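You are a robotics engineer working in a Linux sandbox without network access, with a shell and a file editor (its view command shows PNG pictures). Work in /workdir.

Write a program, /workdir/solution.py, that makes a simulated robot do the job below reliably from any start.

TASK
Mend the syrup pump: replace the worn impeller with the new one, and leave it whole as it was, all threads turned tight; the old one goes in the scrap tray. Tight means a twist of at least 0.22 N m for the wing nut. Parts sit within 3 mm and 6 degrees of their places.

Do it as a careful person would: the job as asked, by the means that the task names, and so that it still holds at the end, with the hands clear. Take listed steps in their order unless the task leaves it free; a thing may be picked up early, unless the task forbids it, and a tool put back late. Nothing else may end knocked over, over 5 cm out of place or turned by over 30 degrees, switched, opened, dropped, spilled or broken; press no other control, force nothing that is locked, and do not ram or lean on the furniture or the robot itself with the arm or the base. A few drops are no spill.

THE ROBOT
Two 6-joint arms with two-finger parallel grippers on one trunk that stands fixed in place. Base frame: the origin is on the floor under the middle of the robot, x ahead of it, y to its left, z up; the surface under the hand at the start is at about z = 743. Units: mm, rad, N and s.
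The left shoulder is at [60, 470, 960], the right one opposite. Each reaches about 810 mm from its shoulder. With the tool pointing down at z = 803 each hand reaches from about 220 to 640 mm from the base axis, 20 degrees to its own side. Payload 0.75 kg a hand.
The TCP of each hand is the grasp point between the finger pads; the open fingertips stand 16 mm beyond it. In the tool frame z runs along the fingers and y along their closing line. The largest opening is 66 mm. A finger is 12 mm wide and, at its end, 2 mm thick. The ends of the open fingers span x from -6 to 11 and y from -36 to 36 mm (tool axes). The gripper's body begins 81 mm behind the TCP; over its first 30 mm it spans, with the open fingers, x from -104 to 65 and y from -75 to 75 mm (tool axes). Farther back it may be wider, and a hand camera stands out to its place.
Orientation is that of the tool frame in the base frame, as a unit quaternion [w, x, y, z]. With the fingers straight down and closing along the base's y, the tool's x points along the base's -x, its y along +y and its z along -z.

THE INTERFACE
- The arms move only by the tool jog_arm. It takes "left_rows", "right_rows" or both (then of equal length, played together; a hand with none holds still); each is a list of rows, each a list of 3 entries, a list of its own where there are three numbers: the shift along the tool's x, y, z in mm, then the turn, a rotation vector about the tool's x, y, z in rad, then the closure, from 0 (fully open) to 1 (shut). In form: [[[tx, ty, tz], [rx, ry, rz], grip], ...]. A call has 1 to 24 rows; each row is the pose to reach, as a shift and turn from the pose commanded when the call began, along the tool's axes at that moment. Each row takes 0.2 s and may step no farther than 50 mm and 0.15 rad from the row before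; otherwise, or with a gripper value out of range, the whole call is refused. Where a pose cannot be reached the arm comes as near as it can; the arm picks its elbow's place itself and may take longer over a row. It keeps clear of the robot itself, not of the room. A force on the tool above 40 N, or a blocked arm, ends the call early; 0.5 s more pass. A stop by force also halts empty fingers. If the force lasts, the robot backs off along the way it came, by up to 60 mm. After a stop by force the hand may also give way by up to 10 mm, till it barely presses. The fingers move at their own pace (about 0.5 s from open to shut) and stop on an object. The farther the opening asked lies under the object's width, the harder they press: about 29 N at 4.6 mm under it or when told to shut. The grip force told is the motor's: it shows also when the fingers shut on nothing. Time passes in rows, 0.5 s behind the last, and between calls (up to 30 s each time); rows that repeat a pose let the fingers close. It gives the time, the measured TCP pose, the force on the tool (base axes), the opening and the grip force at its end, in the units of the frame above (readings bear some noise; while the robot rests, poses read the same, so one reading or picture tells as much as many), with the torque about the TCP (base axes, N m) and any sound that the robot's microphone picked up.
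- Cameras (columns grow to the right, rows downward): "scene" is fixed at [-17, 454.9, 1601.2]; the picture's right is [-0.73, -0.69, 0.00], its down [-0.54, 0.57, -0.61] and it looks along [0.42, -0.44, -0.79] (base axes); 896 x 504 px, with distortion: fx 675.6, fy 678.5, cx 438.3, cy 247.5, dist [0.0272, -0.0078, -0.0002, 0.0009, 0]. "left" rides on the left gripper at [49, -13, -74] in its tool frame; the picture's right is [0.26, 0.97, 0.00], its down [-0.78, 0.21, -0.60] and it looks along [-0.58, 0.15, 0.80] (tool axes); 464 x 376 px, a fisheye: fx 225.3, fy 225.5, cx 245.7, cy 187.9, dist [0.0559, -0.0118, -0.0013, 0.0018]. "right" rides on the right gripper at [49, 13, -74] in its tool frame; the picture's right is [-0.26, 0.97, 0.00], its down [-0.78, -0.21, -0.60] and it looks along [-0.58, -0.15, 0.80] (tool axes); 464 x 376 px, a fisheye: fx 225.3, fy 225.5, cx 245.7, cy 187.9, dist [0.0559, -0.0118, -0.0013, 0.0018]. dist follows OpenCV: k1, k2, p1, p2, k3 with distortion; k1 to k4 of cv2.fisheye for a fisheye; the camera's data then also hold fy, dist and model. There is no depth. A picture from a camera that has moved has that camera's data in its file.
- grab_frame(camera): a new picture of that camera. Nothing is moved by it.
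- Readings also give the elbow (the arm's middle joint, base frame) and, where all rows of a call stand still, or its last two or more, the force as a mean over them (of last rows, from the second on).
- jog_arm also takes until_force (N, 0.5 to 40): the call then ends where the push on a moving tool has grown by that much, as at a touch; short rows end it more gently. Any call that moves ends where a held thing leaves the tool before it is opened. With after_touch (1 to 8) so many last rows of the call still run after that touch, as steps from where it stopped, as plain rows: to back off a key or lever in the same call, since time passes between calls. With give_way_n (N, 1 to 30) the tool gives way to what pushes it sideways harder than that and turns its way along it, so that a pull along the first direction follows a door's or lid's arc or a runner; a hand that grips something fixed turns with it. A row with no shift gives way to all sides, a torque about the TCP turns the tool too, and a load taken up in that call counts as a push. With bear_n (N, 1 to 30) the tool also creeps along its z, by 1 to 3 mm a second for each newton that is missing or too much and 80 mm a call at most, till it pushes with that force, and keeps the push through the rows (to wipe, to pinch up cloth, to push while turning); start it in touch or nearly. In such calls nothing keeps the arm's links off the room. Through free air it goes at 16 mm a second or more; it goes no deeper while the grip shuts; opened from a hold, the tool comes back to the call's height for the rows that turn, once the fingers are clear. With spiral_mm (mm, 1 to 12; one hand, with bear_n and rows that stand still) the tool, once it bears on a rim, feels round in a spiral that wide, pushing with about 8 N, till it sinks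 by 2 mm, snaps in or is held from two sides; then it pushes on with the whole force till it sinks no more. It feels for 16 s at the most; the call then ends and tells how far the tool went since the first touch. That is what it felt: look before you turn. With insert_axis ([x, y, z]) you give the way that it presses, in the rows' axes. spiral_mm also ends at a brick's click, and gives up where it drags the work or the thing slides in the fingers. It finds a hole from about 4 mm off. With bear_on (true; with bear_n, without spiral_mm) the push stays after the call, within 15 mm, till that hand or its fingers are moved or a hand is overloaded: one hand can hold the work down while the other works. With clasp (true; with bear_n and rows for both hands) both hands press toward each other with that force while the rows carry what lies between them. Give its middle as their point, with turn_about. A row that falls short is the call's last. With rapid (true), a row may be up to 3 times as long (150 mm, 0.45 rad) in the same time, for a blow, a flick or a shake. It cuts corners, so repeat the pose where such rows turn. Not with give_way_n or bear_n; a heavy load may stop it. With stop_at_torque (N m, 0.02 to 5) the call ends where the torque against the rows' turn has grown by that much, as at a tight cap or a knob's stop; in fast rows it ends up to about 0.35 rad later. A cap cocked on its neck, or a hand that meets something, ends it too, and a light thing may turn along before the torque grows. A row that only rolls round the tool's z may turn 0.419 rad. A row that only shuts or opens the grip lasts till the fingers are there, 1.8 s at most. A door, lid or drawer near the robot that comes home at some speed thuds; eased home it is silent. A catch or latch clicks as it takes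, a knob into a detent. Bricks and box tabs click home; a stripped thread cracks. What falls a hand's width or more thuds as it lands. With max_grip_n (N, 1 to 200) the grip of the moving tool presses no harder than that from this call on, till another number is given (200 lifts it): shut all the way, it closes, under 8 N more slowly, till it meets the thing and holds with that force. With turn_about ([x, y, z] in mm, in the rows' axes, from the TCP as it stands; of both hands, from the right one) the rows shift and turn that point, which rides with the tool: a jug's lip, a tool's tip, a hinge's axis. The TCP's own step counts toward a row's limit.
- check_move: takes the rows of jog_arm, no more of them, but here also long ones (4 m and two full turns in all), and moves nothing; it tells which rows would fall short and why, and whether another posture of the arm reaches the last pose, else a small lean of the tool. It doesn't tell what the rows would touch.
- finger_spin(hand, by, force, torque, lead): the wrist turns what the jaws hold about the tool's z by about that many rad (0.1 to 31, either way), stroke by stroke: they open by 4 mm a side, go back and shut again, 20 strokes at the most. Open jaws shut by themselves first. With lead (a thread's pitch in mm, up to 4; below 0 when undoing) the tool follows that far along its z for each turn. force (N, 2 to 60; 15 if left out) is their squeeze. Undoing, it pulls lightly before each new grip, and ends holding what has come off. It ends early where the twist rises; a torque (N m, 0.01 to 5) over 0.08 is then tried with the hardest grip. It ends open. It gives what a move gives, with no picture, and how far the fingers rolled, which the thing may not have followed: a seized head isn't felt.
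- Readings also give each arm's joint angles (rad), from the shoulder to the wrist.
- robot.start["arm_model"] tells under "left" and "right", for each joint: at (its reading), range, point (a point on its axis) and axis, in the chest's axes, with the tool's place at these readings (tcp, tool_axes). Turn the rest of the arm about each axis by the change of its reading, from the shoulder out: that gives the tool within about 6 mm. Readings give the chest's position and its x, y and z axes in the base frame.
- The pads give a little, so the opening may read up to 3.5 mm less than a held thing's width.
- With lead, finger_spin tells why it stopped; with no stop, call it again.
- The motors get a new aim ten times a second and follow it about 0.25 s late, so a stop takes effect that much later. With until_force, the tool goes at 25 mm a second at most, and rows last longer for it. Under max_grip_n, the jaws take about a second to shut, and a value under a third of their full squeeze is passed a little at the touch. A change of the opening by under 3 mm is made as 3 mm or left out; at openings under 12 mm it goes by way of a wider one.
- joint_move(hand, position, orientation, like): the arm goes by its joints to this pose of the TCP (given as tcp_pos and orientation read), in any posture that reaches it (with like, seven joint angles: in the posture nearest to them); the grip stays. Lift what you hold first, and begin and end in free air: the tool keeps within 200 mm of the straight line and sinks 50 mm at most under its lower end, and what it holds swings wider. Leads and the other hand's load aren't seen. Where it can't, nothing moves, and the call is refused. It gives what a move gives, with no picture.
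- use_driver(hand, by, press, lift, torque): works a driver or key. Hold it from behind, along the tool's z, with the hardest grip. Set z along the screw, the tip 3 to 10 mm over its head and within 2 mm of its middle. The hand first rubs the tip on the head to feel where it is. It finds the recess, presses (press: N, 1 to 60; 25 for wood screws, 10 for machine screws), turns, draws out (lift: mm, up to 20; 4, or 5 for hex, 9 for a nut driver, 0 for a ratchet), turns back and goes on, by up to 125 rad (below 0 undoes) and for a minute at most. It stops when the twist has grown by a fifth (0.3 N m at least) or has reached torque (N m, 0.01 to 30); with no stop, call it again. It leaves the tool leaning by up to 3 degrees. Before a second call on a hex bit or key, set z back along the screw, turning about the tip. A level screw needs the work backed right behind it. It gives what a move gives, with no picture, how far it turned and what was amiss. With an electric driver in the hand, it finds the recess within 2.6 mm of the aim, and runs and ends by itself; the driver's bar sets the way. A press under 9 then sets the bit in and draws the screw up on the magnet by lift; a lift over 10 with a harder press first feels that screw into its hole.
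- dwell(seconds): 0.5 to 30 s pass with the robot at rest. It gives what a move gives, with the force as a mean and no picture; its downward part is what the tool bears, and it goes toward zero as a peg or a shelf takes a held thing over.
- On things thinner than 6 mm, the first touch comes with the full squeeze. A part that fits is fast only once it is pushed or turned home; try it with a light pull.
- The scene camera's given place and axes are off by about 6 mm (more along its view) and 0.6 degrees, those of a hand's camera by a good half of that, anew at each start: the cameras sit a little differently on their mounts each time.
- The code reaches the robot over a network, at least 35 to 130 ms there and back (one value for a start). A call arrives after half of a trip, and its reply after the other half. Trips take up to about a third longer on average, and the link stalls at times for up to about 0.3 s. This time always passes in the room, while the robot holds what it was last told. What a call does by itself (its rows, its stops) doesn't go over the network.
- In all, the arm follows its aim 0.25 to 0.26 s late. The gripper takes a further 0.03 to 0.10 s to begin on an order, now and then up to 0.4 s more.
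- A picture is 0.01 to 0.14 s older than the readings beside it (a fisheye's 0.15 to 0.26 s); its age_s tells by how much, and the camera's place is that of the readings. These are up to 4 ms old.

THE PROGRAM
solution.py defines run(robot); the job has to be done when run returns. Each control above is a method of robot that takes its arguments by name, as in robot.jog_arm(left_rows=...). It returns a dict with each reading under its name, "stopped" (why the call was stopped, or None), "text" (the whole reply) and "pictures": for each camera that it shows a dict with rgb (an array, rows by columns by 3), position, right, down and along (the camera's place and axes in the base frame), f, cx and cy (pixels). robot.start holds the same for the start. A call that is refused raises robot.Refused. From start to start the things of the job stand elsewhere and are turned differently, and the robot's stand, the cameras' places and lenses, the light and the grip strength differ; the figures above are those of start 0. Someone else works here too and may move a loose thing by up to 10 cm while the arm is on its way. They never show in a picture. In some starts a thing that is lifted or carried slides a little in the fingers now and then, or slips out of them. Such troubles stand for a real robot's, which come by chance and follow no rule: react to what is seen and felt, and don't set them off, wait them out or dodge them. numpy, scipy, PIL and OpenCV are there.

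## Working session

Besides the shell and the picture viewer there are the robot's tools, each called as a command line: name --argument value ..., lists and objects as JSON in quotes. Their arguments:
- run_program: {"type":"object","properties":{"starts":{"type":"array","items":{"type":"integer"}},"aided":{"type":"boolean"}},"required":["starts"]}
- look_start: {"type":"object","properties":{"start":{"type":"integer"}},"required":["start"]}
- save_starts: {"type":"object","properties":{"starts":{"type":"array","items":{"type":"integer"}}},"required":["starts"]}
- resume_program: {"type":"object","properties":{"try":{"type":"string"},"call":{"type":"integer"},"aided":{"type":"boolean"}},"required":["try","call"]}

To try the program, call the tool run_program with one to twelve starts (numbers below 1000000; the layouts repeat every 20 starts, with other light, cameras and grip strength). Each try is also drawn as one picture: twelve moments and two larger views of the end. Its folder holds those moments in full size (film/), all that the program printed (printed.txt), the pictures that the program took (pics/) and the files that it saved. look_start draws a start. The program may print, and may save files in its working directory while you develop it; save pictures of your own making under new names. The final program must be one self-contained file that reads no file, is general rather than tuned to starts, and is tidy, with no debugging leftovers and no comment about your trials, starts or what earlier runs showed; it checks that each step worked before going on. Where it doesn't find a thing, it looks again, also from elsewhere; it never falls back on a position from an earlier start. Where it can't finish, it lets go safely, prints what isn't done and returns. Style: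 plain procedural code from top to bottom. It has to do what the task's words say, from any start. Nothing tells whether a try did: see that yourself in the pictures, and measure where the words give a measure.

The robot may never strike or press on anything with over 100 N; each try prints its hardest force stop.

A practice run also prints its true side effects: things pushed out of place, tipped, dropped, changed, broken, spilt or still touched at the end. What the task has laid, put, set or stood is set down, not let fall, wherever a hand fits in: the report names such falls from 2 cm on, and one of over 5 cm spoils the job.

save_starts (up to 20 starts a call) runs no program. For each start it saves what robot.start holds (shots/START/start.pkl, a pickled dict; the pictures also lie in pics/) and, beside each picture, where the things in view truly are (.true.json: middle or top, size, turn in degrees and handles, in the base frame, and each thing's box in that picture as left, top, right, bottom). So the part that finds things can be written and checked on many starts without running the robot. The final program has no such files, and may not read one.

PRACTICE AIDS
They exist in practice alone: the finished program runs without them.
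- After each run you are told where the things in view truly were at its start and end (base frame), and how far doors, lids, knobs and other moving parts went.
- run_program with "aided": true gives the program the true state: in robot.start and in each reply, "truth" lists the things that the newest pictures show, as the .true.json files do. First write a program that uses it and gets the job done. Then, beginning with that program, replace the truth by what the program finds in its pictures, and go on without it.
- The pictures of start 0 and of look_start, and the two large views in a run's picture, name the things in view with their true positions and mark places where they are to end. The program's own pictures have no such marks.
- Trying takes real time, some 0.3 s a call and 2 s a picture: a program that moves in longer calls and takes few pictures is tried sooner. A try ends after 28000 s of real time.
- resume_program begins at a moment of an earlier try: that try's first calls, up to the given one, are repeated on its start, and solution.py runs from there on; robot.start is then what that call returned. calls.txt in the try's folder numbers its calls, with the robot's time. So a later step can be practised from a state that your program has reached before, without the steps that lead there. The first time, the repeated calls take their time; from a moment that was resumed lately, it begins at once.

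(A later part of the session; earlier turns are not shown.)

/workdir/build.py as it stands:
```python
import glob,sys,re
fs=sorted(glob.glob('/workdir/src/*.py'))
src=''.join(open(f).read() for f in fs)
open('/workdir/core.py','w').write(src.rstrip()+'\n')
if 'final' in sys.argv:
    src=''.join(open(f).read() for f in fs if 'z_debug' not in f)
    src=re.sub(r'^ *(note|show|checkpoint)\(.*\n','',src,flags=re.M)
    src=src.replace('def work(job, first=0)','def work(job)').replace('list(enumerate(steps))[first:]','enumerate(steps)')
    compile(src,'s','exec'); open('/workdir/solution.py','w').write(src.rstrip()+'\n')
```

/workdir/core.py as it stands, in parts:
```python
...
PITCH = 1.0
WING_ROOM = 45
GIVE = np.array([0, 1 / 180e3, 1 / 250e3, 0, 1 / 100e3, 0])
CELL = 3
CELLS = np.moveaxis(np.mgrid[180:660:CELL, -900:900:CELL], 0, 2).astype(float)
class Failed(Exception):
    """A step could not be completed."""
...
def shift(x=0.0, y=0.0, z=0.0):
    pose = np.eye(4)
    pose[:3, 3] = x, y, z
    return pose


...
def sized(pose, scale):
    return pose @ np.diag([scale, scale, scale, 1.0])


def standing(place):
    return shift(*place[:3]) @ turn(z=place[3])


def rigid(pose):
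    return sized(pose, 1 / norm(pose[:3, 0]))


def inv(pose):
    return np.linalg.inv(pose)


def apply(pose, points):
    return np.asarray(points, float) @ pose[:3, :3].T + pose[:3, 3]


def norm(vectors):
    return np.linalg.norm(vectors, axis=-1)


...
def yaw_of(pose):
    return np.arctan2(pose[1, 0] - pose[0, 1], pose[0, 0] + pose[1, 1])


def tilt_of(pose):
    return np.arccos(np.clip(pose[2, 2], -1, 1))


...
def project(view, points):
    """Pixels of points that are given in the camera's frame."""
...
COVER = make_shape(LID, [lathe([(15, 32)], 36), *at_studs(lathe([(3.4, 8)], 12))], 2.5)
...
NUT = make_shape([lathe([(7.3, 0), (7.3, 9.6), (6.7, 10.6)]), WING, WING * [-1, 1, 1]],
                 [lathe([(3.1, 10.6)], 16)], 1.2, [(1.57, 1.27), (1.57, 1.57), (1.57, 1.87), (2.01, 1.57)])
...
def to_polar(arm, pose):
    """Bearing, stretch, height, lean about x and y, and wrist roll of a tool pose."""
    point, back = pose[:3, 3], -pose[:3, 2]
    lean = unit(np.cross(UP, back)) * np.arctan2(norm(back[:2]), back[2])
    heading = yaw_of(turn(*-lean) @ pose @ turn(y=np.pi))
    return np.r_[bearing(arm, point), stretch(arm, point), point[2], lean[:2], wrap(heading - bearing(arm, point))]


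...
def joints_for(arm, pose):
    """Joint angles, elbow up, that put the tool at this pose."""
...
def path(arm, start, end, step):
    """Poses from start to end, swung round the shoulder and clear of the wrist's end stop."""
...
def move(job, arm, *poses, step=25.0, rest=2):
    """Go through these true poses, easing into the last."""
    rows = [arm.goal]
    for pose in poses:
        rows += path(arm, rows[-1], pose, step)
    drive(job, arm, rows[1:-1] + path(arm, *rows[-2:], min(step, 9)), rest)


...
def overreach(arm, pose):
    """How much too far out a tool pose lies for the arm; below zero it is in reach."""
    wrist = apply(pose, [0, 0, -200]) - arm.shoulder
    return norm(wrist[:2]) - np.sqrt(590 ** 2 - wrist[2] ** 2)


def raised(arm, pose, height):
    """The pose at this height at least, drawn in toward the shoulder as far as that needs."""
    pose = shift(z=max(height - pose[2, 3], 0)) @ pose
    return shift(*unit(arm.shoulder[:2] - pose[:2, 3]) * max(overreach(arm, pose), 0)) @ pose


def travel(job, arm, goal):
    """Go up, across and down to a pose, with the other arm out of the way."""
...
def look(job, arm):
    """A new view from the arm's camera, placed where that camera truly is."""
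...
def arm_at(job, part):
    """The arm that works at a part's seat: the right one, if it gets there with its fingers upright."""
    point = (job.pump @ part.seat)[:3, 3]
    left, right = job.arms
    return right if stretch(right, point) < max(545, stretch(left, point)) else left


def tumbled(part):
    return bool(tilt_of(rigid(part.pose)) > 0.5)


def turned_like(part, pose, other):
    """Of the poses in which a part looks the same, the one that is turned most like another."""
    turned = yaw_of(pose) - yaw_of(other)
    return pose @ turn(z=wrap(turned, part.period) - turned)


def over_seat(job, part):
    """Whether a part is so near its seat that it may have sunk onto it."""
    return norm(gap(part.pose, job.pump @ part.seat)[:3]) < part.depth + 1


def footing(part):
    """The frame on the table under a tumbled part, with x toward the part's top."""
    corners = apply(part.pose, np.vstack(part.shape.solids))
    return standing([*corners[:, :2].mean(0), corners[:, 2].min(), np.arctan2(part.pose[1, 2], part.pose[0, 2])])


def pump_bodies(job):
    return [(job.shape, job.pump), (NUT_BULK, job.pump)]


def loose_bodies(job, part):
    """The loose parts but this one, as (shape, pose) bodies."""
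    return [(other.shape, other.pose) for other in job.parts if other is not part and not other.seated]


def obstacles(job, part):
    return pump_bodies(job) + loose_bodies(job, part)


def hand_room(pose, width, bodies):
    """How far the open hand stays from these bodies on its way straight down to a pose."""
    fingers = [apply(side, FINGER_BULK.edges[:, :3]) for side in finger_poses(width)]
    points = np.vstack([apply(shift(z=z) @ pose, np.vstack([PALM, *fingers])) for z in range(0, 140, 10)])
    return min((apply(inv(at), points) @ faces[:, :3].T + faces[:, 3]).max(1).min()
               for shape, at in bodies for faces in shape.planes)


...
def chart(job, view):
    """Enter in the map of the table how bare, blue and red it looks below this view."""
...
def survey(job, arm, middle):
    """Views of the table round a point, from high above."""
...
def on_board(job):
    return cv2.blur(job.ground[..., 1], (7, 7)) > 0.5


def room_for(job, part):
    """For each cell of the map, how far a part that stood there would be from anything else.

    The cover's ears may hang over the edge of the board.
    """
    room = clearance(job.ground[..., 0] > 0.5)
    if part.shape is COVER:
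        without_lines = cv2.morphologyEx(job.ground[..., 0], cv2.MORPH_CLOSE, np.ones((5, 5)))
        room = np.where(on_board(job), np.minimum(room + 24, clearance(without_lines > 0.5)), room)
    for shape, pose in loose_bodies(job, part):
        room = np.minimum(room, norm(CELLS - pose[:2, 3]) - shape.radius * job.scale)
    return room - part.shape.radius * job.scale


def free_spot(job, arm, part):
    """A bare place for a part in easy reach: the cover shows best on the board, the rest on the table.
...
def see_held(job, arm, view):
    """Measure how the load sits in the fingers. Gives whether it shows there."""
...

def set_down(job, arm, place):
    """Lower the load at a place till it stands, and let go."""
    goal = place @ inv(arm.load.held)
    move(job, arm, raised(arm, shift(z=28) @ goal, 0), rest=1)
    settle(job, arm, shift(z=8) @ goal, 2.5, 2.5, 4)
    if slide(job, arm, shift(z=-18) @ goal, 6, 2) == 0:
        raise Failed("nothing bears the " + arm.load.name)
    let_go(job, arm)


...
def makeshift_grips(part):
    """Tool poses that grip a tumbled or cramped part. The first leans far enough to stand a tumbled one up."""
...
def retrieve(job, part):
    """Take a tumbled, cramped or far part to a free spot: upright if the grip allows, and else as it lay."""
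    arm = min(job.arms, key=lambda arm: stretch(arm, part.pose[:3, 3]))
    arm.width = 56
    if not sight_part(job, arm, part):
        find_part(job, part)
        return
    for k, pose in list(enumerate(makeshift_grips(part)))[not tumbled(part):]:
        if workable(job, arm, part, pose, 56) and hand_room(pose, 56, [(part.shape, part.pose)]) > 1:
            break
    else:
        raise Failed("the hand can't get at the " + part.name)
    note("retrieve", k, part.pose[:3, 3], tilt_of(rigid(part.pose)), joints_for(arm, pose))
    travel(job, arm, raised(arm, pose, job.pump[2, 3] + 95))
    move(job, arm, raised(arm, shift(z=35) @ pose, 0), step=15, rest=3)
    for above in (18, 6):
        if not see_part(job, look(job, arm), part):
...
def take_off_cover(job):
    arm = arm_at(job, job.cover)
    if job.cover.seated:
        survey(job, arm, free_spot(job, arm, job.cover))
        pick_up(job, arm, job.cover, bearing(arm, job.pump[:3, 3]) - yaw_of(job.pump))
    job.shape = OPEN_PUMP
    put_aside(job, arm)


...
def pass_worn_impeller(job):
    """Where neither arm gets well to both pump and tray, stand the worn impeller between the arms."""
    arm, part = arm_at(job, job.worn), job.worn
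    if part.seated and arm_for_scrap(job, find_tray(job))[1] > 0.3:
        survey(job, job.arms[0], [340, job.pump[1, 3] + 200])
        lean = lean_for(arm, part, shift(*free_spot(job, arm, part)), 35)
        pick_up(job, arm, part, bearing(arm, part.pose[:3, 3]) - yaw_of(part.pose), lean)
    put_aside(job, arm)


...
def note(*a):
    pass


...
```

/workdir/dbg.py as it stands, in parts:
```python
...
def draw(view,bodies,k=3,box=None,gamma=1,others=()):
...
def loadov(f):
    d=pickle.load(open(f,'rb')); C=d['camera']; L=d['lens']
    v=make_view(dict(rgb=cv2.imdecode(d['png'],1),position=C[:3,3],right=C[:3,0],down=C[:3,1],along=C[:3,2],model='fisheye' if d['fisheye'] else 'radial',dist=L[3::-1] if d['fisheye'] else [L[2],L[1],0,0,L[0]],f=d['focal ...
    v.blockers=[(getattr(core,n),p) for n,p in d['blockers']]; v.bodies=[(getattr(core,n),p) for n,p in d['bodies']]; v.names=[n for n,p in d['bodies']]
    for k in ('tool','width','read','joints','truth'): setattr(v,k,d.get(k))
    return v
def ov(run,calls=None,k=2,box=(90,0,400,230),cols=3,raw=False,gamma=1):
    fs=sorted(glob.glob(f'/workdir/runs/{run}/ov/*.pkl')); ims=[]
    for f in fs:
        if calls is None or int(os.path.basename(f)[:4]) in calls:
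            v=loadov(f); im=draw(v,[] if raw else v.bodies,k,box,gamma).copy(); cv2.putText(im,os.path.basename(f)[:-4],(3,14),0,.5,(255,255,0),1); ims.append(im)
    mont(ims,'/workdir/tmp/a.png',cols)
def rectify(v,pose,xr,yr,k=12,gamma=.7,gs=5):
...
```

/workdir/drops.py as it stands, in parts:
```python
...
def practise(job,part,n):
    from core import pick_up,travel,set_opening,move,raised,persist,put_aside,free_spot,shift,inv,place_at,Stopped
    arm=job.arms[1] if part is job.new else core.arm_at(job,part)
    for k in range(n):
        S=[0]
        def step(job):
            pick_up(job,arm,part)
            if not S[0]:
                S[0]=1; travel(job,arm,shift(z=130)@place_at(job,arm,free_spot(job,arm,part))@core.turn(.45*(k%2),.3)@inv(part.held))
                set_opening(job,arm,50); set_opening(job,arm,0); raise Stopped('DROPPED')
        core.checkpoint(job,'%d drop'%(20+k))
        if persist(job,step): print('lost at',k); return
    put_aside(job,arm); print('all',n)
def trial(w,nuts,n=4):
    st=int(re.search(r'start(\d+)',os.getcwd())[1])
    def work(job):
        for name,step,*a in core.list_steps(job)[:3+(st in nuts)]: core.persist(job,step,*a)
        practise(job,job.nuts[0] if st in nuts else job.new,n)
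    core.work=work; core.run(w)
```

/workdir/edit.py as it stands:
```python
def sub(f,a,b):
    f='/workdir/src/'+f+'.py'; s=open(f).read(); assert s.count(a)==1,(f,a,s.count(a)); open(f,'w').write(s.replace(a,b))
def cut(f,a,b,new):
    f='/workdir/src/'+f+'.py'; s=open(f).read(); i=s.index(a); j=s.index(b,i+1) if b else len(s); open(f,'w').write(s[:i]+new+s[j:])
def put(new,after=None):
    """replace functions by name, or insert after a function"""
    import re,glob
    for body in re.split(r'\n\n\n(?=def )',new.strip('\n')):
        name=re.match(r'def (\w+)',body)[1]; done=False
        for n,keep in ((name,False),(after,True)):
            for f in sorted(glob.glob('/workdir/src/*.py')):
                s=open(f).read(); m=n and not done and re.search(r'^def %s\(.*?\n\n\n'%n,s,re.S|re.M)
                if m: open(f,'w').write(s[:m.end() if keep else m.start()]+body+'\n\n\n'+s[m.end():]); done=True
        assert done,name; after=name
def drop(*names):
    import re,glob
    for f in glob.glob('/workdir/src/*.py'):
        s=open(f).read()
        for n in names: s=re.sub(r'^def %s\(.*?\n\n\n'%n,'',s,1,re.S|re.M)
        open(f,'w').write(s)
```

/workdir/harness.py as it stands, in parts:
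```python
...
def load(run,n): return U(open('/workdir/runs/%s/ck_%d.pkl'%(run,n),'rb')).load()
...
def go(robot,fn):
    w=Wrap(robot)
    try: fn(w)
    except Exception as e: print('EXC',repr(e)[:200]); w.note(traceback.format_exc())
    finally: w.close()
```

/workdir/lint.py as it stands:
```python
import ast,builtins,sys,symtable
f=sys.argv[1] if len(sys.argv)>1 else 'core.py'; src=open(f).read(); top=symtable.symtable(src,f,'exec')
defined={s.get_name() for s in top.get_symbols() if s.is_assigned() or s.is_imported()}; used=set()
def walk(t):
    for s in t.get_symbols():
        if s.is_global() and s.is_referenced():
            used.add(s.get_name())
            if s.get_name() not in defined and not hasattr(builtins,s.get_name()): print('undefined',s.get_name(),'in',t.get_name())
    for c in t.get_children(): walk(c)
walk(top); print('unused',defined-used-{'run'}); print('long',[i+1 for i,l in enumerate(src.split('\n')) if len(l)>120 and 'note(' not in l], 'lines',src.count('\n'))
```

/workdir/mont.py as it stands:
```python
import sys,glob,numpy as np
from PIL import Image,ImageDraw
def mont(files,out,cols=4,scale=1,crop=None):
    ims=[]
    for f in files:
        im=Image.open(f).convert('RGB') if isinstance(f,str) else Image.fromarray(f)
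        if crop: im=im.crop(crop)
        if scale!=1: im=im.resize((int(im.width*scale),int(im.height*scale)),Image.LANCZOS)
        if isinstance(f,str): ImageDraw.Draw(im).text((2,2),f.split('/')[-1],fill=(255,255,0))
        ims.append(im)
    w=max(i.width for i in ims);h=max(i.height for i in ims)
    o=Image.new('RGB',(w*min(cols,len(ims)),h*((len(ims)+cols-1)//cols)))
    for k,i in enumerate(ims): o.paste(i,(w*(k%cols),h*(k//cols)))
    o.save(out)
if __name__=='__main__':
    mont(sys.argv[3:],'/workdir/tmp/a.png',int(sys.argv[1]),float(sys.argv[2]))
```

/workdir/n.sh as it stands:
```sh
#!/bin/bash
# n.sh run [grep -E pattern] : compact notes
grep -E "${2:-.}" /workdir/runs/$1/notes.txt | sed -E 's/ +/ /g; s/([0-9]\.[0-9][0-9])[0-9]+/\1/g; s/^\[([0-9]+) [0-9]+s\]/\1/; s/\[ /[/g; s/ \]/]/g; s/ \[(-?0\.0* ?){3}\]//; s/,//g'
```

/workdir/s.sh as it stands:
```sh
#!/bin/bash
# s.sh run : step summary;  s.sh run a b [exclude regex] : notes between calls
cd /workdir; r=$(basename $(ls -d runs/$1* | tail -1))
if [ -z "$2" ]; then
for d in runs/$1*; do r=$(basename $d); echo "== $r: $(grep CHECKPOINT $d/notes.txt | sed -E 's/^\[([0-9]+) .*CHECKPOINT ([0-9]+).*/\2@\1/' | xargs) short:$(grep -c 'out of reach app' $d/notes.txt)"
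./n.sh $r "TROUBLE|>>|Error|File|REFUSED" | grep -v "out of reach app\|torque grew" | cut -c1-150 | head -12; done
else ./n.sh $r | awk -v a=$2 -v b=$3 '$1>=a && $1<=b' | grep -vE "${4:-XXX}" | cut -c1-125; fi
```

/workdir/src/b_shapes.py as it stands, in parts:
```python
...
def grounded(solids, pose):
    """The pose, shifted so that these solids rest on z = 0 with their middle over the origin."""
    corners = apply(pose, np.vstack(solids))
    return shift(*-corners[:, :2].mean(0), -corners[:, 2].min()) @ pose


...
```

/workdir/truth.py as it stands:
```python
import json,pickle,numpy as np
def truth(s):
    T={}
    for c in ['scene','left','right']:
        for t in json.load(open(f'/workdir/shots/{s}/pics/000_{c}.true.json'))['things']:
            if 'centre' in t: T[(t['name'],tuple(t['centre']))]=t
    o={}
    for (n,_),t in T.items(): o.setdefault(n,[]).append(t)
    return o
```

```bash
cd /workdir && cat > tmp/e.py <<'E'
import sys; sys.path.insert(0,'/workdir')
from edit import *
put('''
def tumbled(part):
    return bool(tilt_of(rigid(part.pose)) > 1)


def workable(job, arm, part, pose):
    """Whether the open hand gets down to a pose clear of other things, with a bent wrist and off its end stops."""
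    if overreach(arm, pose) > -10:
        return False
    for way in (pose, raised(arm, pose, job.pump[2, 3] + 95)):
        angles = joints_for(arm, way)
        if (abs(angles) > [2, 1.15, 2.4, 1.7, 2.1, 2.8]).any() or angles[4] < 0.4:
            return False
    return hand_room(pose, WIDE, obstacles(job, part)) > 6


def free_spots(job, arm, part):
    """Bare places for a part in easy reach, the best first: the board for the cover, the table for the rest.

    Nuts keep off the place that the cover will need. What the other arm may need goes where both get to it.
    """
    room, board = room_for(job, part), on_board(job)
    from_pump, from_arm = norm(CELLS - job.pump[:2, 3]), norm(CELLS - arm.shoulder[:2])
    if part.shape is NUT and job.worn.seated:
        taken = free_spots(job, arm_at(job, job.cover), job.cover)[0]
        room = np.minimum(room, norm(CELLS - taken[:2]) - (COVER.radius + part.shape.radius) * job.scale)
    if part is job.worn or arm is not (job.arms[1] if part is job.new else arm_at(job, part)):
        from_arm = np.max([norm(CELLS - either.shoulder[:2]) for either in job.arms], axis=0) - 160
    fit = (room > 6) & (from_pump > 200) & (abs(from_arm - 390) < 110) & (abs(CELLS[..., 0] - 385) < 75)
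    if not fit.any():
        raise Failed("there is no room to put down the " + part.name)
    cost = (0.3 * from_pump + 0.5 * abs(CELLS[..., 0] - 385) + 8 * np.maximum(30 - room, 0)
            + 2 * np.maximum(from_arm - 420, 0) + 100 * (board != (part.shape is COVER)))
    return np.c_[CELLS[fit], job.table + 8 * board[fit]][np.argsort(cost[fit])]
''','room_for')
drop('free_spot','place_at')
put('''
def place_at(job, arm, spot, twist=0.0, lay=np.eye(4)):
    """The load's pose on a spot, for this twist of the wrist."""
    lay = grounded(arm.load.shape.solids, sized(lay, job.scale))
    return standing([*spot, twist - to_polar(arm, shift(*spot) @ lay @ inv(arm.load.held))[5]]) @ lay


def carry_over(job, arm, spot):
    """Hold the load over a spot and chart what lies round it. Gives the load's pose on the spot."""
    place = place_at(job, arm, spot)
    travel(job, arm, shift(z=60) @ place @ inv(arm.load.held))
    view = look(job, arm)
    see_held(job, arm, view)
    chart(job, view)
    return place
''','hover')
put('''
def roomy_place(job, arm):
    """A place for a load in a makeshift grip, where the hand has room, also to stand it up later."""
    part = arm.load
    for spot in free_spots(job, arm, part)[::60]:
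        for twist in (0, 0.8, -0.8, 1.6, -1.6, 1.2, -1.2, 2, -2, 2.5, -2.5):
            laid = SimpleNamespace(**{**vars(part), "pose": place_at(job, arm, spot, twist, part.lay)})
            poses = [laid.pose @ inv(part.held), *makeshift_grips(laid)[:tumbled(laid)]]
            if all(workable(job, arm, part, pose) for pose in poses):
                return laid.pose
    raise Failed("there is no room to lay down the " + part.name)


def lay_down(job, arm):
    """Put down a load from a makeshift grip. If it leans only a little, it tips onto its foot."""
    part, place = arm.load, roomy_place(job, arm)
    goal = place @ inv(part.held)
    note("lay", place[:3, 3], tilt_of(rigid(place)), joints_for(arm, goal))
    travel(job, arm, raised(arm, goal, job.pump[2, 3] + 95))
    set_down(job, arm, place)
    move(job, arm, raised(arm, arm.goal, job.pump[2, 3] + 95))
    if not tumbled(part):
        part.pose = sized(standing([*part.pose[:2, 3], footing(part)[2, 3], yaw_of(part.pose)]), job.scale)


def put_aside(job, arm):
    """Put the load, if there is one, on a free spot."""
    if arm.load and arm.load.lay is not None:
        lay_down(job, arm)
    if not arm.load:
        return
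    for attempt in range(4):
        spot = free_spots(job, arm, arm.load)[0]
        place = carry_over(job, arm, spot)
        note("aside", spot, room_for(job, arm.load)[norm(CELLS - spot[:2]) < CELL].min())
        if room_for(job, arm.load)[norm(CELLS - spot[:2]) < CELL].min() > 2:
            set_down(job, arm, place)
            return
    raise Failed("there is no room to put down the " + arm.load.name)
''','set_down')
sub('h_job','survey(job, arm, free_spot(job, arm, job.cover))','survey(job, arm, free_spots(job, arm, job.cover)[0])')
sub('h_job','shift(*free_spot(job, arm, part))','shift(*free_spots(job, arm, part)[0])')
sub('a_geometry','WING_ROOM = 45\n','WING_ROOM = 45\nWIDE = 56\n')
sub('f_work','    arm.width = 56\n','    arm.width = WIDE\n')
sub('f_work','workable(job, arm, part, pose, 56) and hand_room(pose, 56,','workable(job, arm, part, pose) and hand_room(pose, WIDE,')
E
python tmp/e.py; sed -i 's/put_aside,free_spot,/put_aside,free_spots,/; s/free_spot(job,arm,part)/free_spots(job,arm,part)[0]/' drops.py; python build.py; python lint.py; time python mock.py 2>&1 | cut -c1-150 | head -60
```

```text
unused {'VANE'}
long [] lines 1785
-- (282, -588) 0
retrieve 0 [ 274.209 -588.     749.7  ] 2.01 [-0.318  0.626  1.981 -0.21   1.178 -0.174]
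pinch 15 [-0.  0. -4.  0. -0.  0.]
lay [ 316.876 -336.24   741.984] 0.45000000000000007 [-0.     0.633  2.136  0.852  1.119 -2.785]
shut wing nut 15 0.3
2.1073424255447017e-08
-- (282, -588) 3
retrieve 10 [ 289.713 -589.099  749.7  ] 2.01 [-0.425  0.399  2.279 -0.121  0.757 -0.184]
pinch 15 [-0.  0. -4. -0. -0.  0.]
lay [ 311.146 -326.229  749.7  ] 2.01 [ 0.687  0.393  2.323 -0.586  0.556 -0.881]
retrieve 0 [ 311.143 -326.229  749.699] 2.0100057855120586 [0.059 0.542 2.198 0.778 0.901 0.462]
pinch 15 [-0. -0. -4. -0. -0. -0.]
lay [ 316.876 -336.24   741.984] 0.4500057855120575 [-0.     0.633  2.136  0.852  1.119 -2.785]
shut wing nut 15 0.3
0.0
-- (340, -255) 2
retrieve 10 [ 343.242 -262.084  749.7  ] 2.01 [0.494 0.468 2.124 0.55  0.601 1.169]
pinch 15 [-0.    -0.    -4.     0.001 -0.     0.   ]
lay [ 311.146 -326.229  749.7  ] 2.01 [ 0.687  0.393  2.323 -0.586  0.556 -0.881]
retrieve 0 [ 311.143 -326.229  749.699] 2.0100056922306 [0.059 0.542 2.198 0.778 0.901 0.462]
pinch 15 [-0. -0. -4. -0. -0. -0.]
lay [ 316.876 -336.24   741.984] 0.450005692230602 [-0.     0.633  2.136  0.852  1.119 -2.785]
shut wing nut 15 0.3
0.0
-- (450, 300) -2.5
retrieve 0 [456.242 304.663 749.7  ] 2.01 [ 0.729  0.626  1.98  -1.111  0.736 -0.841]
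pinch 15 [-0.     0.001 -4.     0.001 -0.001  0.   ]
lay [380.275  63.38  741.984] 0.45000000000000007 [ 1.168  0.775  1.755 -1.5    0.758  2.319]
shut wing nut 15 0.3
0.0
-- (340, -255) None
retrieve 12 [ 340.    -255.     738.743] 0.0 [0.5   0.414 2.226 0.661 0.438 1.476]
pinch 15 [-0.001  0.004 -3.999 -0.002  0.003  0.001]
lay [ 315.    -333.     738.743] 2.1073424255447017e-08 [0.491 0.484 2.098 0.003 0.86  0.004]
shut wing nut 15 0.3
0.0
real	0m5.720s
user	0m5.600s
sys	0m0.112s
```

```bash
cd /workdir && cat > solution.py <<'E'
import sys; sys.path.insert(0,'/workdir')
import harness,drops
def run(robot): harness.go(robot,lambda w:drops.trial(w,(22,31,35,40),3))
E
```

```text
(no output)
```

run_program --starts '[22,31,35,40,46,48]' --aided true

```text
start 22: the program ran to its end; ended at 377 s after 220 calls; force stops 0; side effects: none; picture: runs/032_start22/film.png
truly, at the start (base frame, mm): syrup pump middle [384.0, -166.0, 797.0], turned -124.0 degrees; new impeller middle [469.0, -484.0, 771.0], turned -36.0 degrees; pump cover middle [355.0, -146.0, 853.0], turned -124.0 degrees; wing nut middle [393.0, -172.0, 857.0], turned 84.0 degrees; wing nut middle [349.0, -80.0, 857.0], turned -17.0 degrees; wing nut middle [291.0, -164.0, 857.0], turned 95.0 degrees; scrap tray top [419.0, 96.0, 746.0], turned -93.0 degrees; scrap tray middle [419.0, 96.0, 755.0], turned -93.0 degrees; spares board middle [364.0, -517.0, 746.0], turned -103.0 degrees; pump leaflet middle [698.0, -299.0, 873.0], turned -99.0 degrees; drip insert middle [359.0, 321.0, 754.0], turned -88.0 degrees
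truly, at the end (base frame, mm): syrup pump middle [384.0, -166.0, 797.0], turned -124.0 degrees; new impeller middle [469.0, -484.0, 771.0], turned -36.0 degrees; pump cover middle [355.0, -146.0, 853.0], turned -124.0 degrees; wing nut middle [434.0, -273.0, 749.0], turned -59.0 degrees; wing nut middle [349.0, -80.0, 857.0], turned -17.0 degrees; wing nut middle [291.0, -164.0, 857.0], turned 95.0 degrees; scrap tray top [419.0, 96.0, 746.0], turned -93.0 degrees; spares board middle [364.0, -517.0, 746.0], turned -103.0 degrees; pump leaflet middle [698.0, -299.0, 873.0], turned -99.0 degrees; scrap tray middle [419.0, 96.0, 755.0], turned -93.0 degrees
lost at 1

start 31: the program ran to its end; ended at 792 s after 475 calls; force stops 2, the hardest at 40 N; side effects: none; picture: runs/032_start31/film.png
truly, at the start (base frame, mm): syrup pump middle [416.0, -119.0, 799.0], turned -67.0 degrees; new impeller middle [273.0, -428.0, 774.0], turned 104.0 degrees; pump cover middle [385.0, -132.0, 854.0], turned -67.0 degrees; wing nut middle [426.0, -114.0, 856.0], turned -67.0 degrees; wing nut middle [326.0, -103.0, 857.0], turned -165.0 degrees; wing nut middle [366.0, -195.0, 857.0], turned -93.0 degrees; scrap tray top [421.0, 126.0, 749.0], turned -75.0 degrees; scrap tray middle [421.0, 126.0, 758.0], turned -75.0 degrees; pump leaflet middle [680.0, -252.0, 884.0], turned -95.0 degrees; drip insert middle [360.0, 349.0, 757.0], turned -88.0 degrees; spares board middle [332.0, -512.0, 749.0], turned -104.0 degrees
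truly, at the end (base frame, mm): syrup pump middle [416.0, -119.0, 799.0], turned -67.0 degrees; new impeller middle [273.0, -427.0, 774.0], turned 104.0 degrees; pump cover middle [385.0, -131.0, 854.0], turned -67.0 degrees; wing nut middle [390.0, -338.0, 755.0], turned -158.0 degrees; wing nut middle [326.0, -103.0, 857.0], turned -165.0 degrees; wing nut middle [366.0, -195.0, 857.0], turned -93.0 degrees; scrap tray top [421.0, 126.0, 749.0], turned -75.0 degrees; spares board middle [332.0, -511.0, 749.0], turned -104.0 degrees; pump leaflet middle [680.0, -252.0, 884.0], turned -95.0 degrees
all 3

start 35: the program ran to its end; ended at 994 s after 436 calls; force stops 0; side effects: none; picture: runs/032_start35/film.png
truly, at the start (base frame, mm): syrup pump middle [343.0, -161.0, 789.0], turned -126.0 degrees; new impeller middle [314.0, -487.0, 761.0], turned 3.0 degrees; pump cover middle [314.0, -139.0, 848.0], turned -126.0 degrees; wing nut middle [353.0, -168.0, 852.0], turned 163.0 degrees; wing nut middle [309.0, -68.0, 852.0], turned 146.0 degrees; wing nut middle [244.0, -157.0, 851.0], turned -126.0 degrees; scrap tray top [445.0, 79.0, 734.0], turned -74.0 degrees; scrap tray middle [445.0, 79.0, 742.0], turned -74.0 degrees; drip insert middle [357.0, 319.0, 742.0], turned -88.0 degrees; pump leaflet middle [652.0, -319.0, 865.0], turned -94.0 degrees; spares board middle [340.0, -546.0, 734.0], turned -91.0 degrees; deli cup middle [714.0, 47.0, 767.0], turned -6.0 degrees
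truly, at the end (base frame, mm): syrup pump middle [343.0, -161.0, 789.0], turned -126.0 degrees; new impeller middle [314.0, -487.0, 761.0], turned 3.0 degrees; pump cover middle [314.0, -139.0, 848.0], turned -126.0 degrees; wing nut middle [431.0, -257.0, 741.0], turned -165.0 degrees; wing nut middle [309.0, -68.0, 852.0], turned 146.0 degrees; wing nut middle [244.0, -157.0, 851.0], turned -126.0 degrees; scrap tray top [445.0, 79.0, 734.0], turned -74.0 degrees; pump leaflet middle [666.0, -321.0, 865.0], turned -96.0 degrees; spares board middle [340.0, -546.0, 734.0], turned -91.0 degrees; scrap tray middle [445.0, 79.0, 742.0], turned -74.0 degrees; deli cup middle [714.0, 47.0, 767.0], turned -6.0 degrees
lost at 1

start 40: the program ran to its end; ended at 529 s after 315 calls; force stops 0; side effects: none; picture: runs/032_start40/film.png
truly, at the start (base frame, mm): syrup pump middle [386.0, 30.0, 802.0], turned -135.0 degrees; new impeller middle [403.0, -369.0, 774.0], turned 15.0 degrees; pump cover middle [360.0, 56.0, 861.0], turned -135.0 degrees; wing nut middle [395.0, 22.0, 864.0], turned 71.0 degrees; wing nut middle [366.0, 127.0, 865.0], turned -155.0 degrees; wing nut middle [289.0, 50.0, 864.0], turned -135.0 degrees; scrap tray top [399.0, 278.0, 747.0], turned -95.0 degrees; spares board middle [364.0, -323.0, 747.0], turned -79.0 degrees; scrap tray middle [399.0, 278.0, 755.0], turned -95.0 degrees; pump leaflet middle [723.0, -12.0, 874.0], turned -93.0 degrees
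truly, at the end (base frame, mm): syrup pump middle [386.0, 30.0, 802.0], turned -135.0 degrees; new impeller middle [403.0, -369.0, 774.0], turned 15.0 degrees; pump cover middle [360.0, 57.0, 861.0], turned -134.0 degrees; wing nut middle [618.0, 665.0, 754.0], turned -174.0 degrees; wing nut middle [366.0, 127.0, 865.0], turned -155.0 degrees; wing nut middle [289.0, 50.0, 864.0], turned -135.0 degrees; scrap tray top [399.0, 278.0, 747.0], turned -95.0 degrees; scrap tray middle [399.0, 278.0, 755.0], turned -95.0 degrees; deli cup middle [657.0, 287.0, 781.0], turned 2.0 degrees; spares board middle [364.0, -323.0, 747.0], turned -79.0 degrees; drip insert middle [267.0, 508.0, 755.0], turned -80.0 degrees; pump leaflet middle [723.0, -12.0, 874.0], turned -93.0 degrees
lost at 2

start 46: the program ran to its end; ended at 151 s after 87 calls; force stops 0; side effects: none; picture: runs/032_start46/film.png
truly, at the start (base frame, mm): syrup pump middle [388.0, -187.0, 807.0], turned -119.0 degrees; new impeller middle [500.0, -397.0, 781.0], turned 161.0 degrees; pump cover middle [356.0, -170.0, 865.0], turned -119.0 degrees; wing nut middle [398.0, -193.0, 869.0], turned 164.0 degrees; wing nut middle [343.0, -101.0, 868.0], turned -119.0 degrees; wing nut middle [291.0, -195.0, 868.0], turned -21.0 degrees; scrap tray top [472.0, 147.0, 754.0], turned -76.0 degrees; scrap tray middle [472.0, 147.0, 763.0], turned -76.0 degrees; drip insert middle [304.0, 367.0, 762.0], turned -76.0 degrees; spares board middle [454.0, -452.0, 754.0], turned -80.0 degrees
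truly, at the end (base frame, mm): syrup pump middle [388.0, -187.0, 807.0], turned -119.0 degrees; new impeller middle [285.0, -589.0, 773.0], turned -14.0 degrees; pump cover middle [356.0, -170.0, 865.0], turned -119.0 degrees; wing nut middle [398.0, -193.0, 869.0], turned 164.0 degrees; wing nut middle [343.0, -101.0, 868.0], turned -119.0 degrees; wing nut middle [291.0, -195.0, 868.0], turned -21.0 degrees; scrap tray top [472.0, 147.0, 754.0], turned -76.0 degrees; spares board middle [454.0, -452.0, 754.0], turned -80.0 degrees; drip insert middle [304.0, 367.0, 762.0], turned -76.0 degrees
lost at 0

start 48: the program ran to its end; ended at 149 s after 87 calls; force stops 0; side effects: none; picture: runs/032_start48/film.png
truly, at the start (base frame, mm): syrup pump middle [425.0, -175.0, 791.0], turned -79.0 degrees; new impeller middle [440.0, -535.0, 765.0], turned -31.0 degrees; pump cover middle [390.0, -182.0, 849.0], turned -79.0 degrees; wing nut middle [437.0, -172.0, 854.0], turned -177.0 degrees; wing nut middle [335.0, -138.0, 854.0], turned -173.0 degrees; wing nut middle [356.0, -243.0, 853.0], turned -139.0 degrees; scrap tray top [496.0, 105.0, 737.0], turned -106.0 degrees; scrap tray middle [496.0, 105.0, 745.0], turned -106.0 degrees; drip insert middle [361.0, 325.0, 746.0], turned -83.0 degrees; spares board middle [439.0, -502.0, 738.0], turned -90.0 degrees
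truly, at the end (base frame, mm): syrup pump middle [425.0, -175.0, 791.0], turned -79.0 degrees; new impeller middle [297.0, -744.0, 757.0], turned -125.0 degrees; pump cover middle [390.0, -182.0, 849.0], turned -79.0 degrees; wing nut middle [437.0, -172.0, 854.0], turned -177.0 degrees; wing nut middle [335.0, -138.0, 854.0], turned -173.0 degrees; wing nut middle [356.0, -243.0, 853.0], turned -139.0 degrees; scrap tray top [496.0, 105.0, 737.0], turned -106.0 degrees; spares board middle [439.0, -502.0, 738.0], turned -90.0 degrees; drip insert middle [361.0, 325.0, 746.0], turned -83.0 degrees
lost at 0
```

```bash
cd /workdir && for d in runs/032*; do echo "== $d"; sed -n '/CHECKPOINT 20/,$p' $d/notes.txt | grep -E "CHECK|TROUBLE|\] find|retrieve|pinch|\] lay|>>" | grep -v "DROPPED\|out of reach app" | sed -E 's/ +/ /g; s/([0-9]+\.[0-9]{2})[0-9]+/\1/g; s/wing nut |new impeller //' | cut -c1-110 | head -24; done
```

```text
== runs/032_start22
[108 183s] CHECKPOINT 20 drop
[119 198s] >> jog_arm {'heard': 'thud'}
[127 210s] find [ 252.11 -446.78 755.88] 2.00 0.42 [0.42, 0.4, 0.4, 0.31, 0.29, 0.29, 0.29, 0.28, 0.26, 0.24, 
[131 221s] retrieve 18 [ 253.34 -444.63 759.45] 2.01 [0.11 0.45 2.28 0.02 1.00 0.01]
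[143 240s] pinch 36.00 [-1.96 -0.25 2.47 0.18 1.33 -0.17]
[144 243s] lay [ 391.00 -335.94 752.38 ] 1.97 [0.21 0.71 1.71 0.35 1.25 0.40]
[159 268s] retrieve 0 [ 392.50 -335.12 750.97] 1.99 [ 0.76 0.47 2.37 -1.58 0.59 -0.48]
[171 290s] pinch 36.00 [ 0.86 0.81 5.84 0.73 -1.44 0.49]
[172 294s] lay [ 384.03 -333.07 742.16] 0.01 [-0.03 0.72 1.88 0.83 1.20 -2.63]
[193 330s] CHECKPOINT 21 drop
[195 334s] >> jog_arm {'heard': 'thud'}
[203 346s] find [ 419.39 -277.31 753.08] 1.56 0.62 [0.63, 0.37, 0.32, 0.27, 0.27, 0.25, 0.23, 0.22, 0.22, 0.22
[205 354s] TROUBLE step the hand can't get at the wing nut
[210 362s] TROUBLE step the hand can't get at the wing nut
[215 369s] TROUBLE step the hand can't get at the wing nut
[220 377s] TROUBLE step the hand can't get at the wing nut
== runs/032_start31
[132 217s] CHECKPOINT 20 drop
[134 226s] retrieve 1 [ 557.06 -151.68 749.82] 1.57 [ 0.57 1.06 0.83 -0. 1.24 -2.78]
[147 247s] pinch 2.70 [ 0.34 -0.96 2.89 1.67 -1.73 -0.47]
[147 247s] TROUBLE step the fingers don't get hold of the wing nut
[157 264s] find [ 563.95 -151.11 746.84 ] 0.00 0.49 [0.5, 0.38, 0.32, 0.31, 0.28, 0.27, 0.24, 0.23, 0.22, 0.21
[169 288s] >> jog_arm {'heard': 'thud'}
[177 298s] find [ 326.75 -382.97 753.49 ] 1.57 0.66 [0.66, 0.45, 0.33, 0.33, 0.3, 0.23, 0.22, 0.22, 0.21, 0.21
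[179 307s] retrieve 10 [ 329.35 -384.32 749.80] 1.56 [ 0.34 0.42 2.18 -0.09 0.82 -0.16]
[188 322s] >> jog_arm {'stopped': 'stopped in row 2 (right hand): the force on the tool passed its limit at 40
[188 322s] TROUBLE step stopped in row 2 (right hand): the force on the tool passed its limit at 40 N (the rea
[193 328s] retrieve 10 [ 329.16 -384.05 750.46] 1.56 [ 0.35 0.42 2.18 -0.10 0.82 -0.17]
[203 344s] >> jog_arm {'stopped': 'stopped in row 2 (right hand): the force on the tool passed its limit at 40
[203 344s] TROUBLE step stopped in row 2 (right hand): the force on the tool passed its limit at 40 N (the rea
[208 350s] retrieve 10 [ 329.27 -383.79 750.39] 1.56 [ 0.35 0.42 2.18 -0.10 0.82 -0.18]
[220 368s] pinch 10.50 [ 5.37 -4.12 9.14 0.04 -3.33 3.56]
[221 371s] lay [ 387.01 -328.42 750.10] 1.56 [ 0.48 0.52 1.92 -0.24 0.92 -0.55 ]
[236 395s] retrieve 1 [ 384.80 -319.53 749.89] 1.58 [0.40 0.43 2.12 0.00 0.58 2.42]
[250 416s] pinch 9.90 [ 1.02 -0.59 2.04 -0.06 -1.70 0.20]
[251 420s] lay [ 376.44 -339.06 750.10] 1.54 [ 0.39 0.45 2.06 0.01 0.63 -0.00]
[269 449s] find [ 345.06 -331.07 756.39] 2.00 0.59 [0.6, 0.57, 0.38, 0.35, 0.33, 0.32, 0.27, 0.24, 0.23, 0.22,
[271 457s] retrieve 1 [ 347.68 -331.14 752.76] 1.99 [ 0.47 0.35 2.27 -0.00 0.50 -2.53]
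[284 478s] pinch 35.40 [-0.41 -1.26 2.05 -0.15 0.03 -0.45]
[285 482s] lay [ 395.29 -335.66 754.29] 2.05 [0.38 0.48 1.99 0.00 0.66 0.00]
[301 507s] retrieve 0 [ 398.65 -333.78 748.51] 2.01 [0.38 0.91 1.33 0.00 1.55 0.00]
== runs/032_start35
[136 219s] CHECKPOINT 20 drop
[146 232s] >> jog_arm {'heard': 'thud'}
[154 243s] find [ 383.62 -315.91 855.98] 0.29 0.00 [0.0]
[158 249s] find [ 383.62 -315.91 855.98] 0.29 0.00 [0.0]
[162 257s] find [ 543.75 -234.51 735.35] 0.00 0.29 [0.29, 0.28, 0.25, 0.24, 0.24, 0.0]
[174 276s] CHECKPOINT 21 drop
[177 284s] >> jog_arm {'heard': 'thud'}
[185 295s] find [ 429.56 -255.09 733.74] 0.00 0.53 [0.54, 0.18, 0.18, 0.0]
[187 300s] retrieve 3 [ 431.67 -256.21 727.83] 0.00 [0.51 0.63 1.76 0.00 0.74 1.81]
[195 318s] retrieve 3 [ 433.19 -255.70 725.42] 0.00 [0.51 0.64 1.76 0.00 0.74 1.81]
[201 336s] retrieve 3 [ 433.43 -255.71 723.18] 0.00 [0.51 0.64 1.75 0.00 0.73 1.81]
[207 353s] retrieve 3 [ 432.58 -256.02 726.93] 0.00 [0.51 0.63 1.76 0.00 0.74 1.81]
[213 370s] retrieve 3 [ 432.97 -255.97 725.29 ] 0.00 [0.51 0.64 1.76 0.00 0.73 1.81]
[219 387s] retrieve 3 [ 432.67 -256.19 726.20] 0.00 [0.51 0.63 1.76 0.00 0.74 1.82]
[225 404s] retrieve 3 [ 432. -256.27 727.75] 0.00 [0.51 0.63 1.76 0.00 0.74 1.81]
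[231 422s] retrieve 3 [ 433.20 -255.69 724.97] 0.00 [0.51 0.64 1.76 0.00 0.73 1.81]
[237 439s] retrieve 3 [ 432.70 -255.79 725.98] 0.00 [0.51 0.63 1.76 0.00 0.74 1.82]
[243 456s] retrieve 3 [ 433.75 -255.46 723.08] 0.00 [0.51 0.64 1.75 0.00 0.73 1.81]
[247 468s] TROUBLE step the fingers don't get hold of the wing nut
[252 476s] retrieve 3 [ 433.14 -255.93 724.83] 0.00 [0.51 0.64 1.76 0.00 0.73 1.81]
[258 493s] retrieve 3 [ 431.42 -256.36 729.20] 0.00 [0.51 0.62 1.77 0.00 0.74 1.81]
[264 510s] retrieve 3 [ 431.93 -256.06 728.05] 0.00 [0.51 0.63 1.76 0.00 0.74 1.81]
[270 528s] retrieve 3 [ 432.98 -255.89 724.69] 0.00 [0.51 0.64 1.76 0.00 0.73 1.81]
[276 545s] retrieve 3 [ 432.91 -255.67 725.81] 0.00 [0.51 0.64 1.76 0.00 0.74 1.82]
== runs/032_start40
[145 235s] CHECKPOINT 20 drop
[157 250s] >> jog_arm {'heard': 'thud'}
[165 261s] find [560.97 676.32 739.99] 0.00 0.28 [0.28, 0.25, 0.2, 0.2, 0.19, 0.19, 0.0]
[176 279s] CHECKPOINT 21 drop
[178 284s] >> jog_arm {'heard': 'thud'}
[186 296s] find [434.33 628.41 744.80] 0.00 0.46 [0.47, 0.37, 0.32, 0.29, 0.28, 0.27, 0.26, 0.25, 0.22, 0.19, 
[198 316s] CHECKPOINT 22 drop
[200 322s] >> jog_arm {'heard': 'thud'}
[208 332s] find [367.70 607.27 869.15] 0.31 0.00 [0.0]
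[212 339s] find [367.70 607.27 869.15] 0.31 0.00 [0.0]
[216 347s] find [367.70 607.27 869.15] 0.31 0.00 [0.0]
[220 353s] find [609.46 672.01 744.63] 0.00 0.37 [0.38, 0.26, 0.25, 0.22, 0.21, 0.19, 0.0]
[226 367s] find [367.70 607.27 869.15] 0.31 0.00 [0.0]
[230 375s] find [367.70 607.27 869.15] 0.31 0.00 [0.0]
[230 375s] TROUBLE step the is nowhere to be seen
[237 386s] find [367.70 607.27 869.15] 0.31 0.00 [0.0]
[241 393s] find [367.70 607.27 869.15] 0.31 0.00 [0.0]
[245 401s] find [367.70 607.27 869.15] 0.31 0.00 [0.0]
[249 407s] find [609.40 672.38 744.73] 0.00 0.38 [0.38, 0.29, 0.28, 0.24, 0.22, 0.21, 0.13, 0.0]
[255 420s] find [367.70 607.27 869.15] 0.31 0.00 [0.0]
[259 428s] find [367.70 607.27 869.15] 0.31 0.00 [0.0]
[259 428s] TROUBLE step the is nowhere to be seen
[266 439s] find [367.70 607.27 869.15] 0.31 0.00 [0.0]
[270 446s] find [367.70 607.27 869.15] 0.31 0.00 [0.0]
== runs/032_start46
[53 92s] CHECKPOINT 20 drop
[62 110s] >> jog_arm {'heard': 'thud'}
[70 120s] find [ 275.00 -573.81 788.06] 2.34 0.64 [0.64, 0.36, 0.31, 0.3, 0.28, 0.26, 0.21, 0.2, 0.19, 0.19, 0
[72 130s] TROUBLE step the hand can't get at the new impeller
[77 137s] TROUBLE step the hand can't get at the new impeller
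[82 144s] TROUBLE step the hand can't get at the new impeller
[87 151s] TROUBLE step the hand can't get at the new impeller
== runs/032_start48
[49 87s] CHECKPOINT 20 drop
[62 108s] >> jog_arm {'heard': 'thud'}
[70 118s] find [ 283.03 -746.39 775.66] 2.34 0.67 [0.67, 0.66, 0.28, 0.25, 0.22, 0.19, 0.19, 0.18, 0.18, 0.17,
[72 128s] TROUBLE step the hand can't get at the new impeller
[77 135s] TROUBLE step the hand can't get at the new impeller
[82 142s] TROUBLE step the hand can't get at the new impeller
[87 149s] TROUBLE step the hand can't get at the new impeller
```

```bash
cd /workdir && ./s.sh 032_start35 185 196 "merit|settle"; ./s.sh 032_start40 220 223 "merit|settle"; ./s.sh 032_start31 179 189 "merit"; python - <<'E'
from dbg import *
ims=[]
for r,cs in (('032_start35',[187,190,193,195]),('032_start40',[222]),('032_start31',[179,182,185,186,187]),('032_start22',[205])):
    for f in sorted(glob.glob(f'runs/{r}/ov/*.pkl')):
        if int(os.path.basename(f)[:4]) in cs:
            v=loadov(f); c=project(v,apply(inv(v.camera)@v.bodies[0][1],[[0,0,10]]))[0]; c=np.clip(c,60,[404,316])
            im=draw(v,v.bodies,3,(c[0]-60,c[1]-55,c[0]+60,c[1]+55),.7).copy(); cv2.putText(im,r[-2:]+' '+os.path.basename(f)[:4],(3,14),0,.5,(255,255,0),1); ims.append(im)
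mont(ims,'tmp/a.png',4)
E
```

```text
185 find wing nut [429.56 -255.09 733.74] 0.00 0.53 [0.54 0.18 0.18 0.0]
187 see wing nut 0.60 0.60 [-1.65 1.53 -5.64 -0.00 -0.00 0.00] 0.00
187 retrieve 3 [431.67 -256.21 727.83] 0.00 [0.51 0.63 1.76 0.00 0.74 1.81]
190 see wing nut 0.39 0.39 [0.97 0.99 1.23 -0. -0. 0.00] 0.00
192 see wing nut 0.19 0.19 [-0.57 0.27 0.43 0. -0. 0.00] 0.00
195 see wing nut 0.65 0.65 [-2.51 -1.05 -3.53 0. -0. -0.01] 0.00
195 retrieve 3 [433.19 -255.70 725.42] 0.00 [0.51 0.64 1.76 0.00 0.74 1.81]
220 find wing nut [609.46 672.01 744.63] 0.00 0.37 [0.38 0.26 0.25 0.22 0.21 0.19 0.0]
222 see wing nut 0.31 0.31 [0.28 1.15 0.97 -0.00 -0.00 -0.03] 0.00
179 see wing nut 0.59 0.59 [1.50 -4.44 -1.28 -0.02 -0.05 0.00] 1.56
179 retrieve 10 [329.35 -384.32 749.80] 1.56 [0.34 0.42 2.18 -0.09 0.82 -0.16]
182 see wing nut 0.61 0.61 [-0.30 0.29 0.38 0.00 0.01 -0.02] 1.56
183 settle 1 [0.4 -0.3 0.2 -1.3 0.6 -0.3]
184 see wing nut 0.56 0.56 [0.12 0.42 -0.32 -0.00 -0.00 0.01] 1.56
188 >> jog_arm {'stopped': 'stopped in row 2 (right hand): the force on the tool passed its limit at 40 N (the readings are f
188 TROUBLE step stopped in row 2 (right hand): the force on the tool passed its limit at 40 N (the readings are from after t
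```

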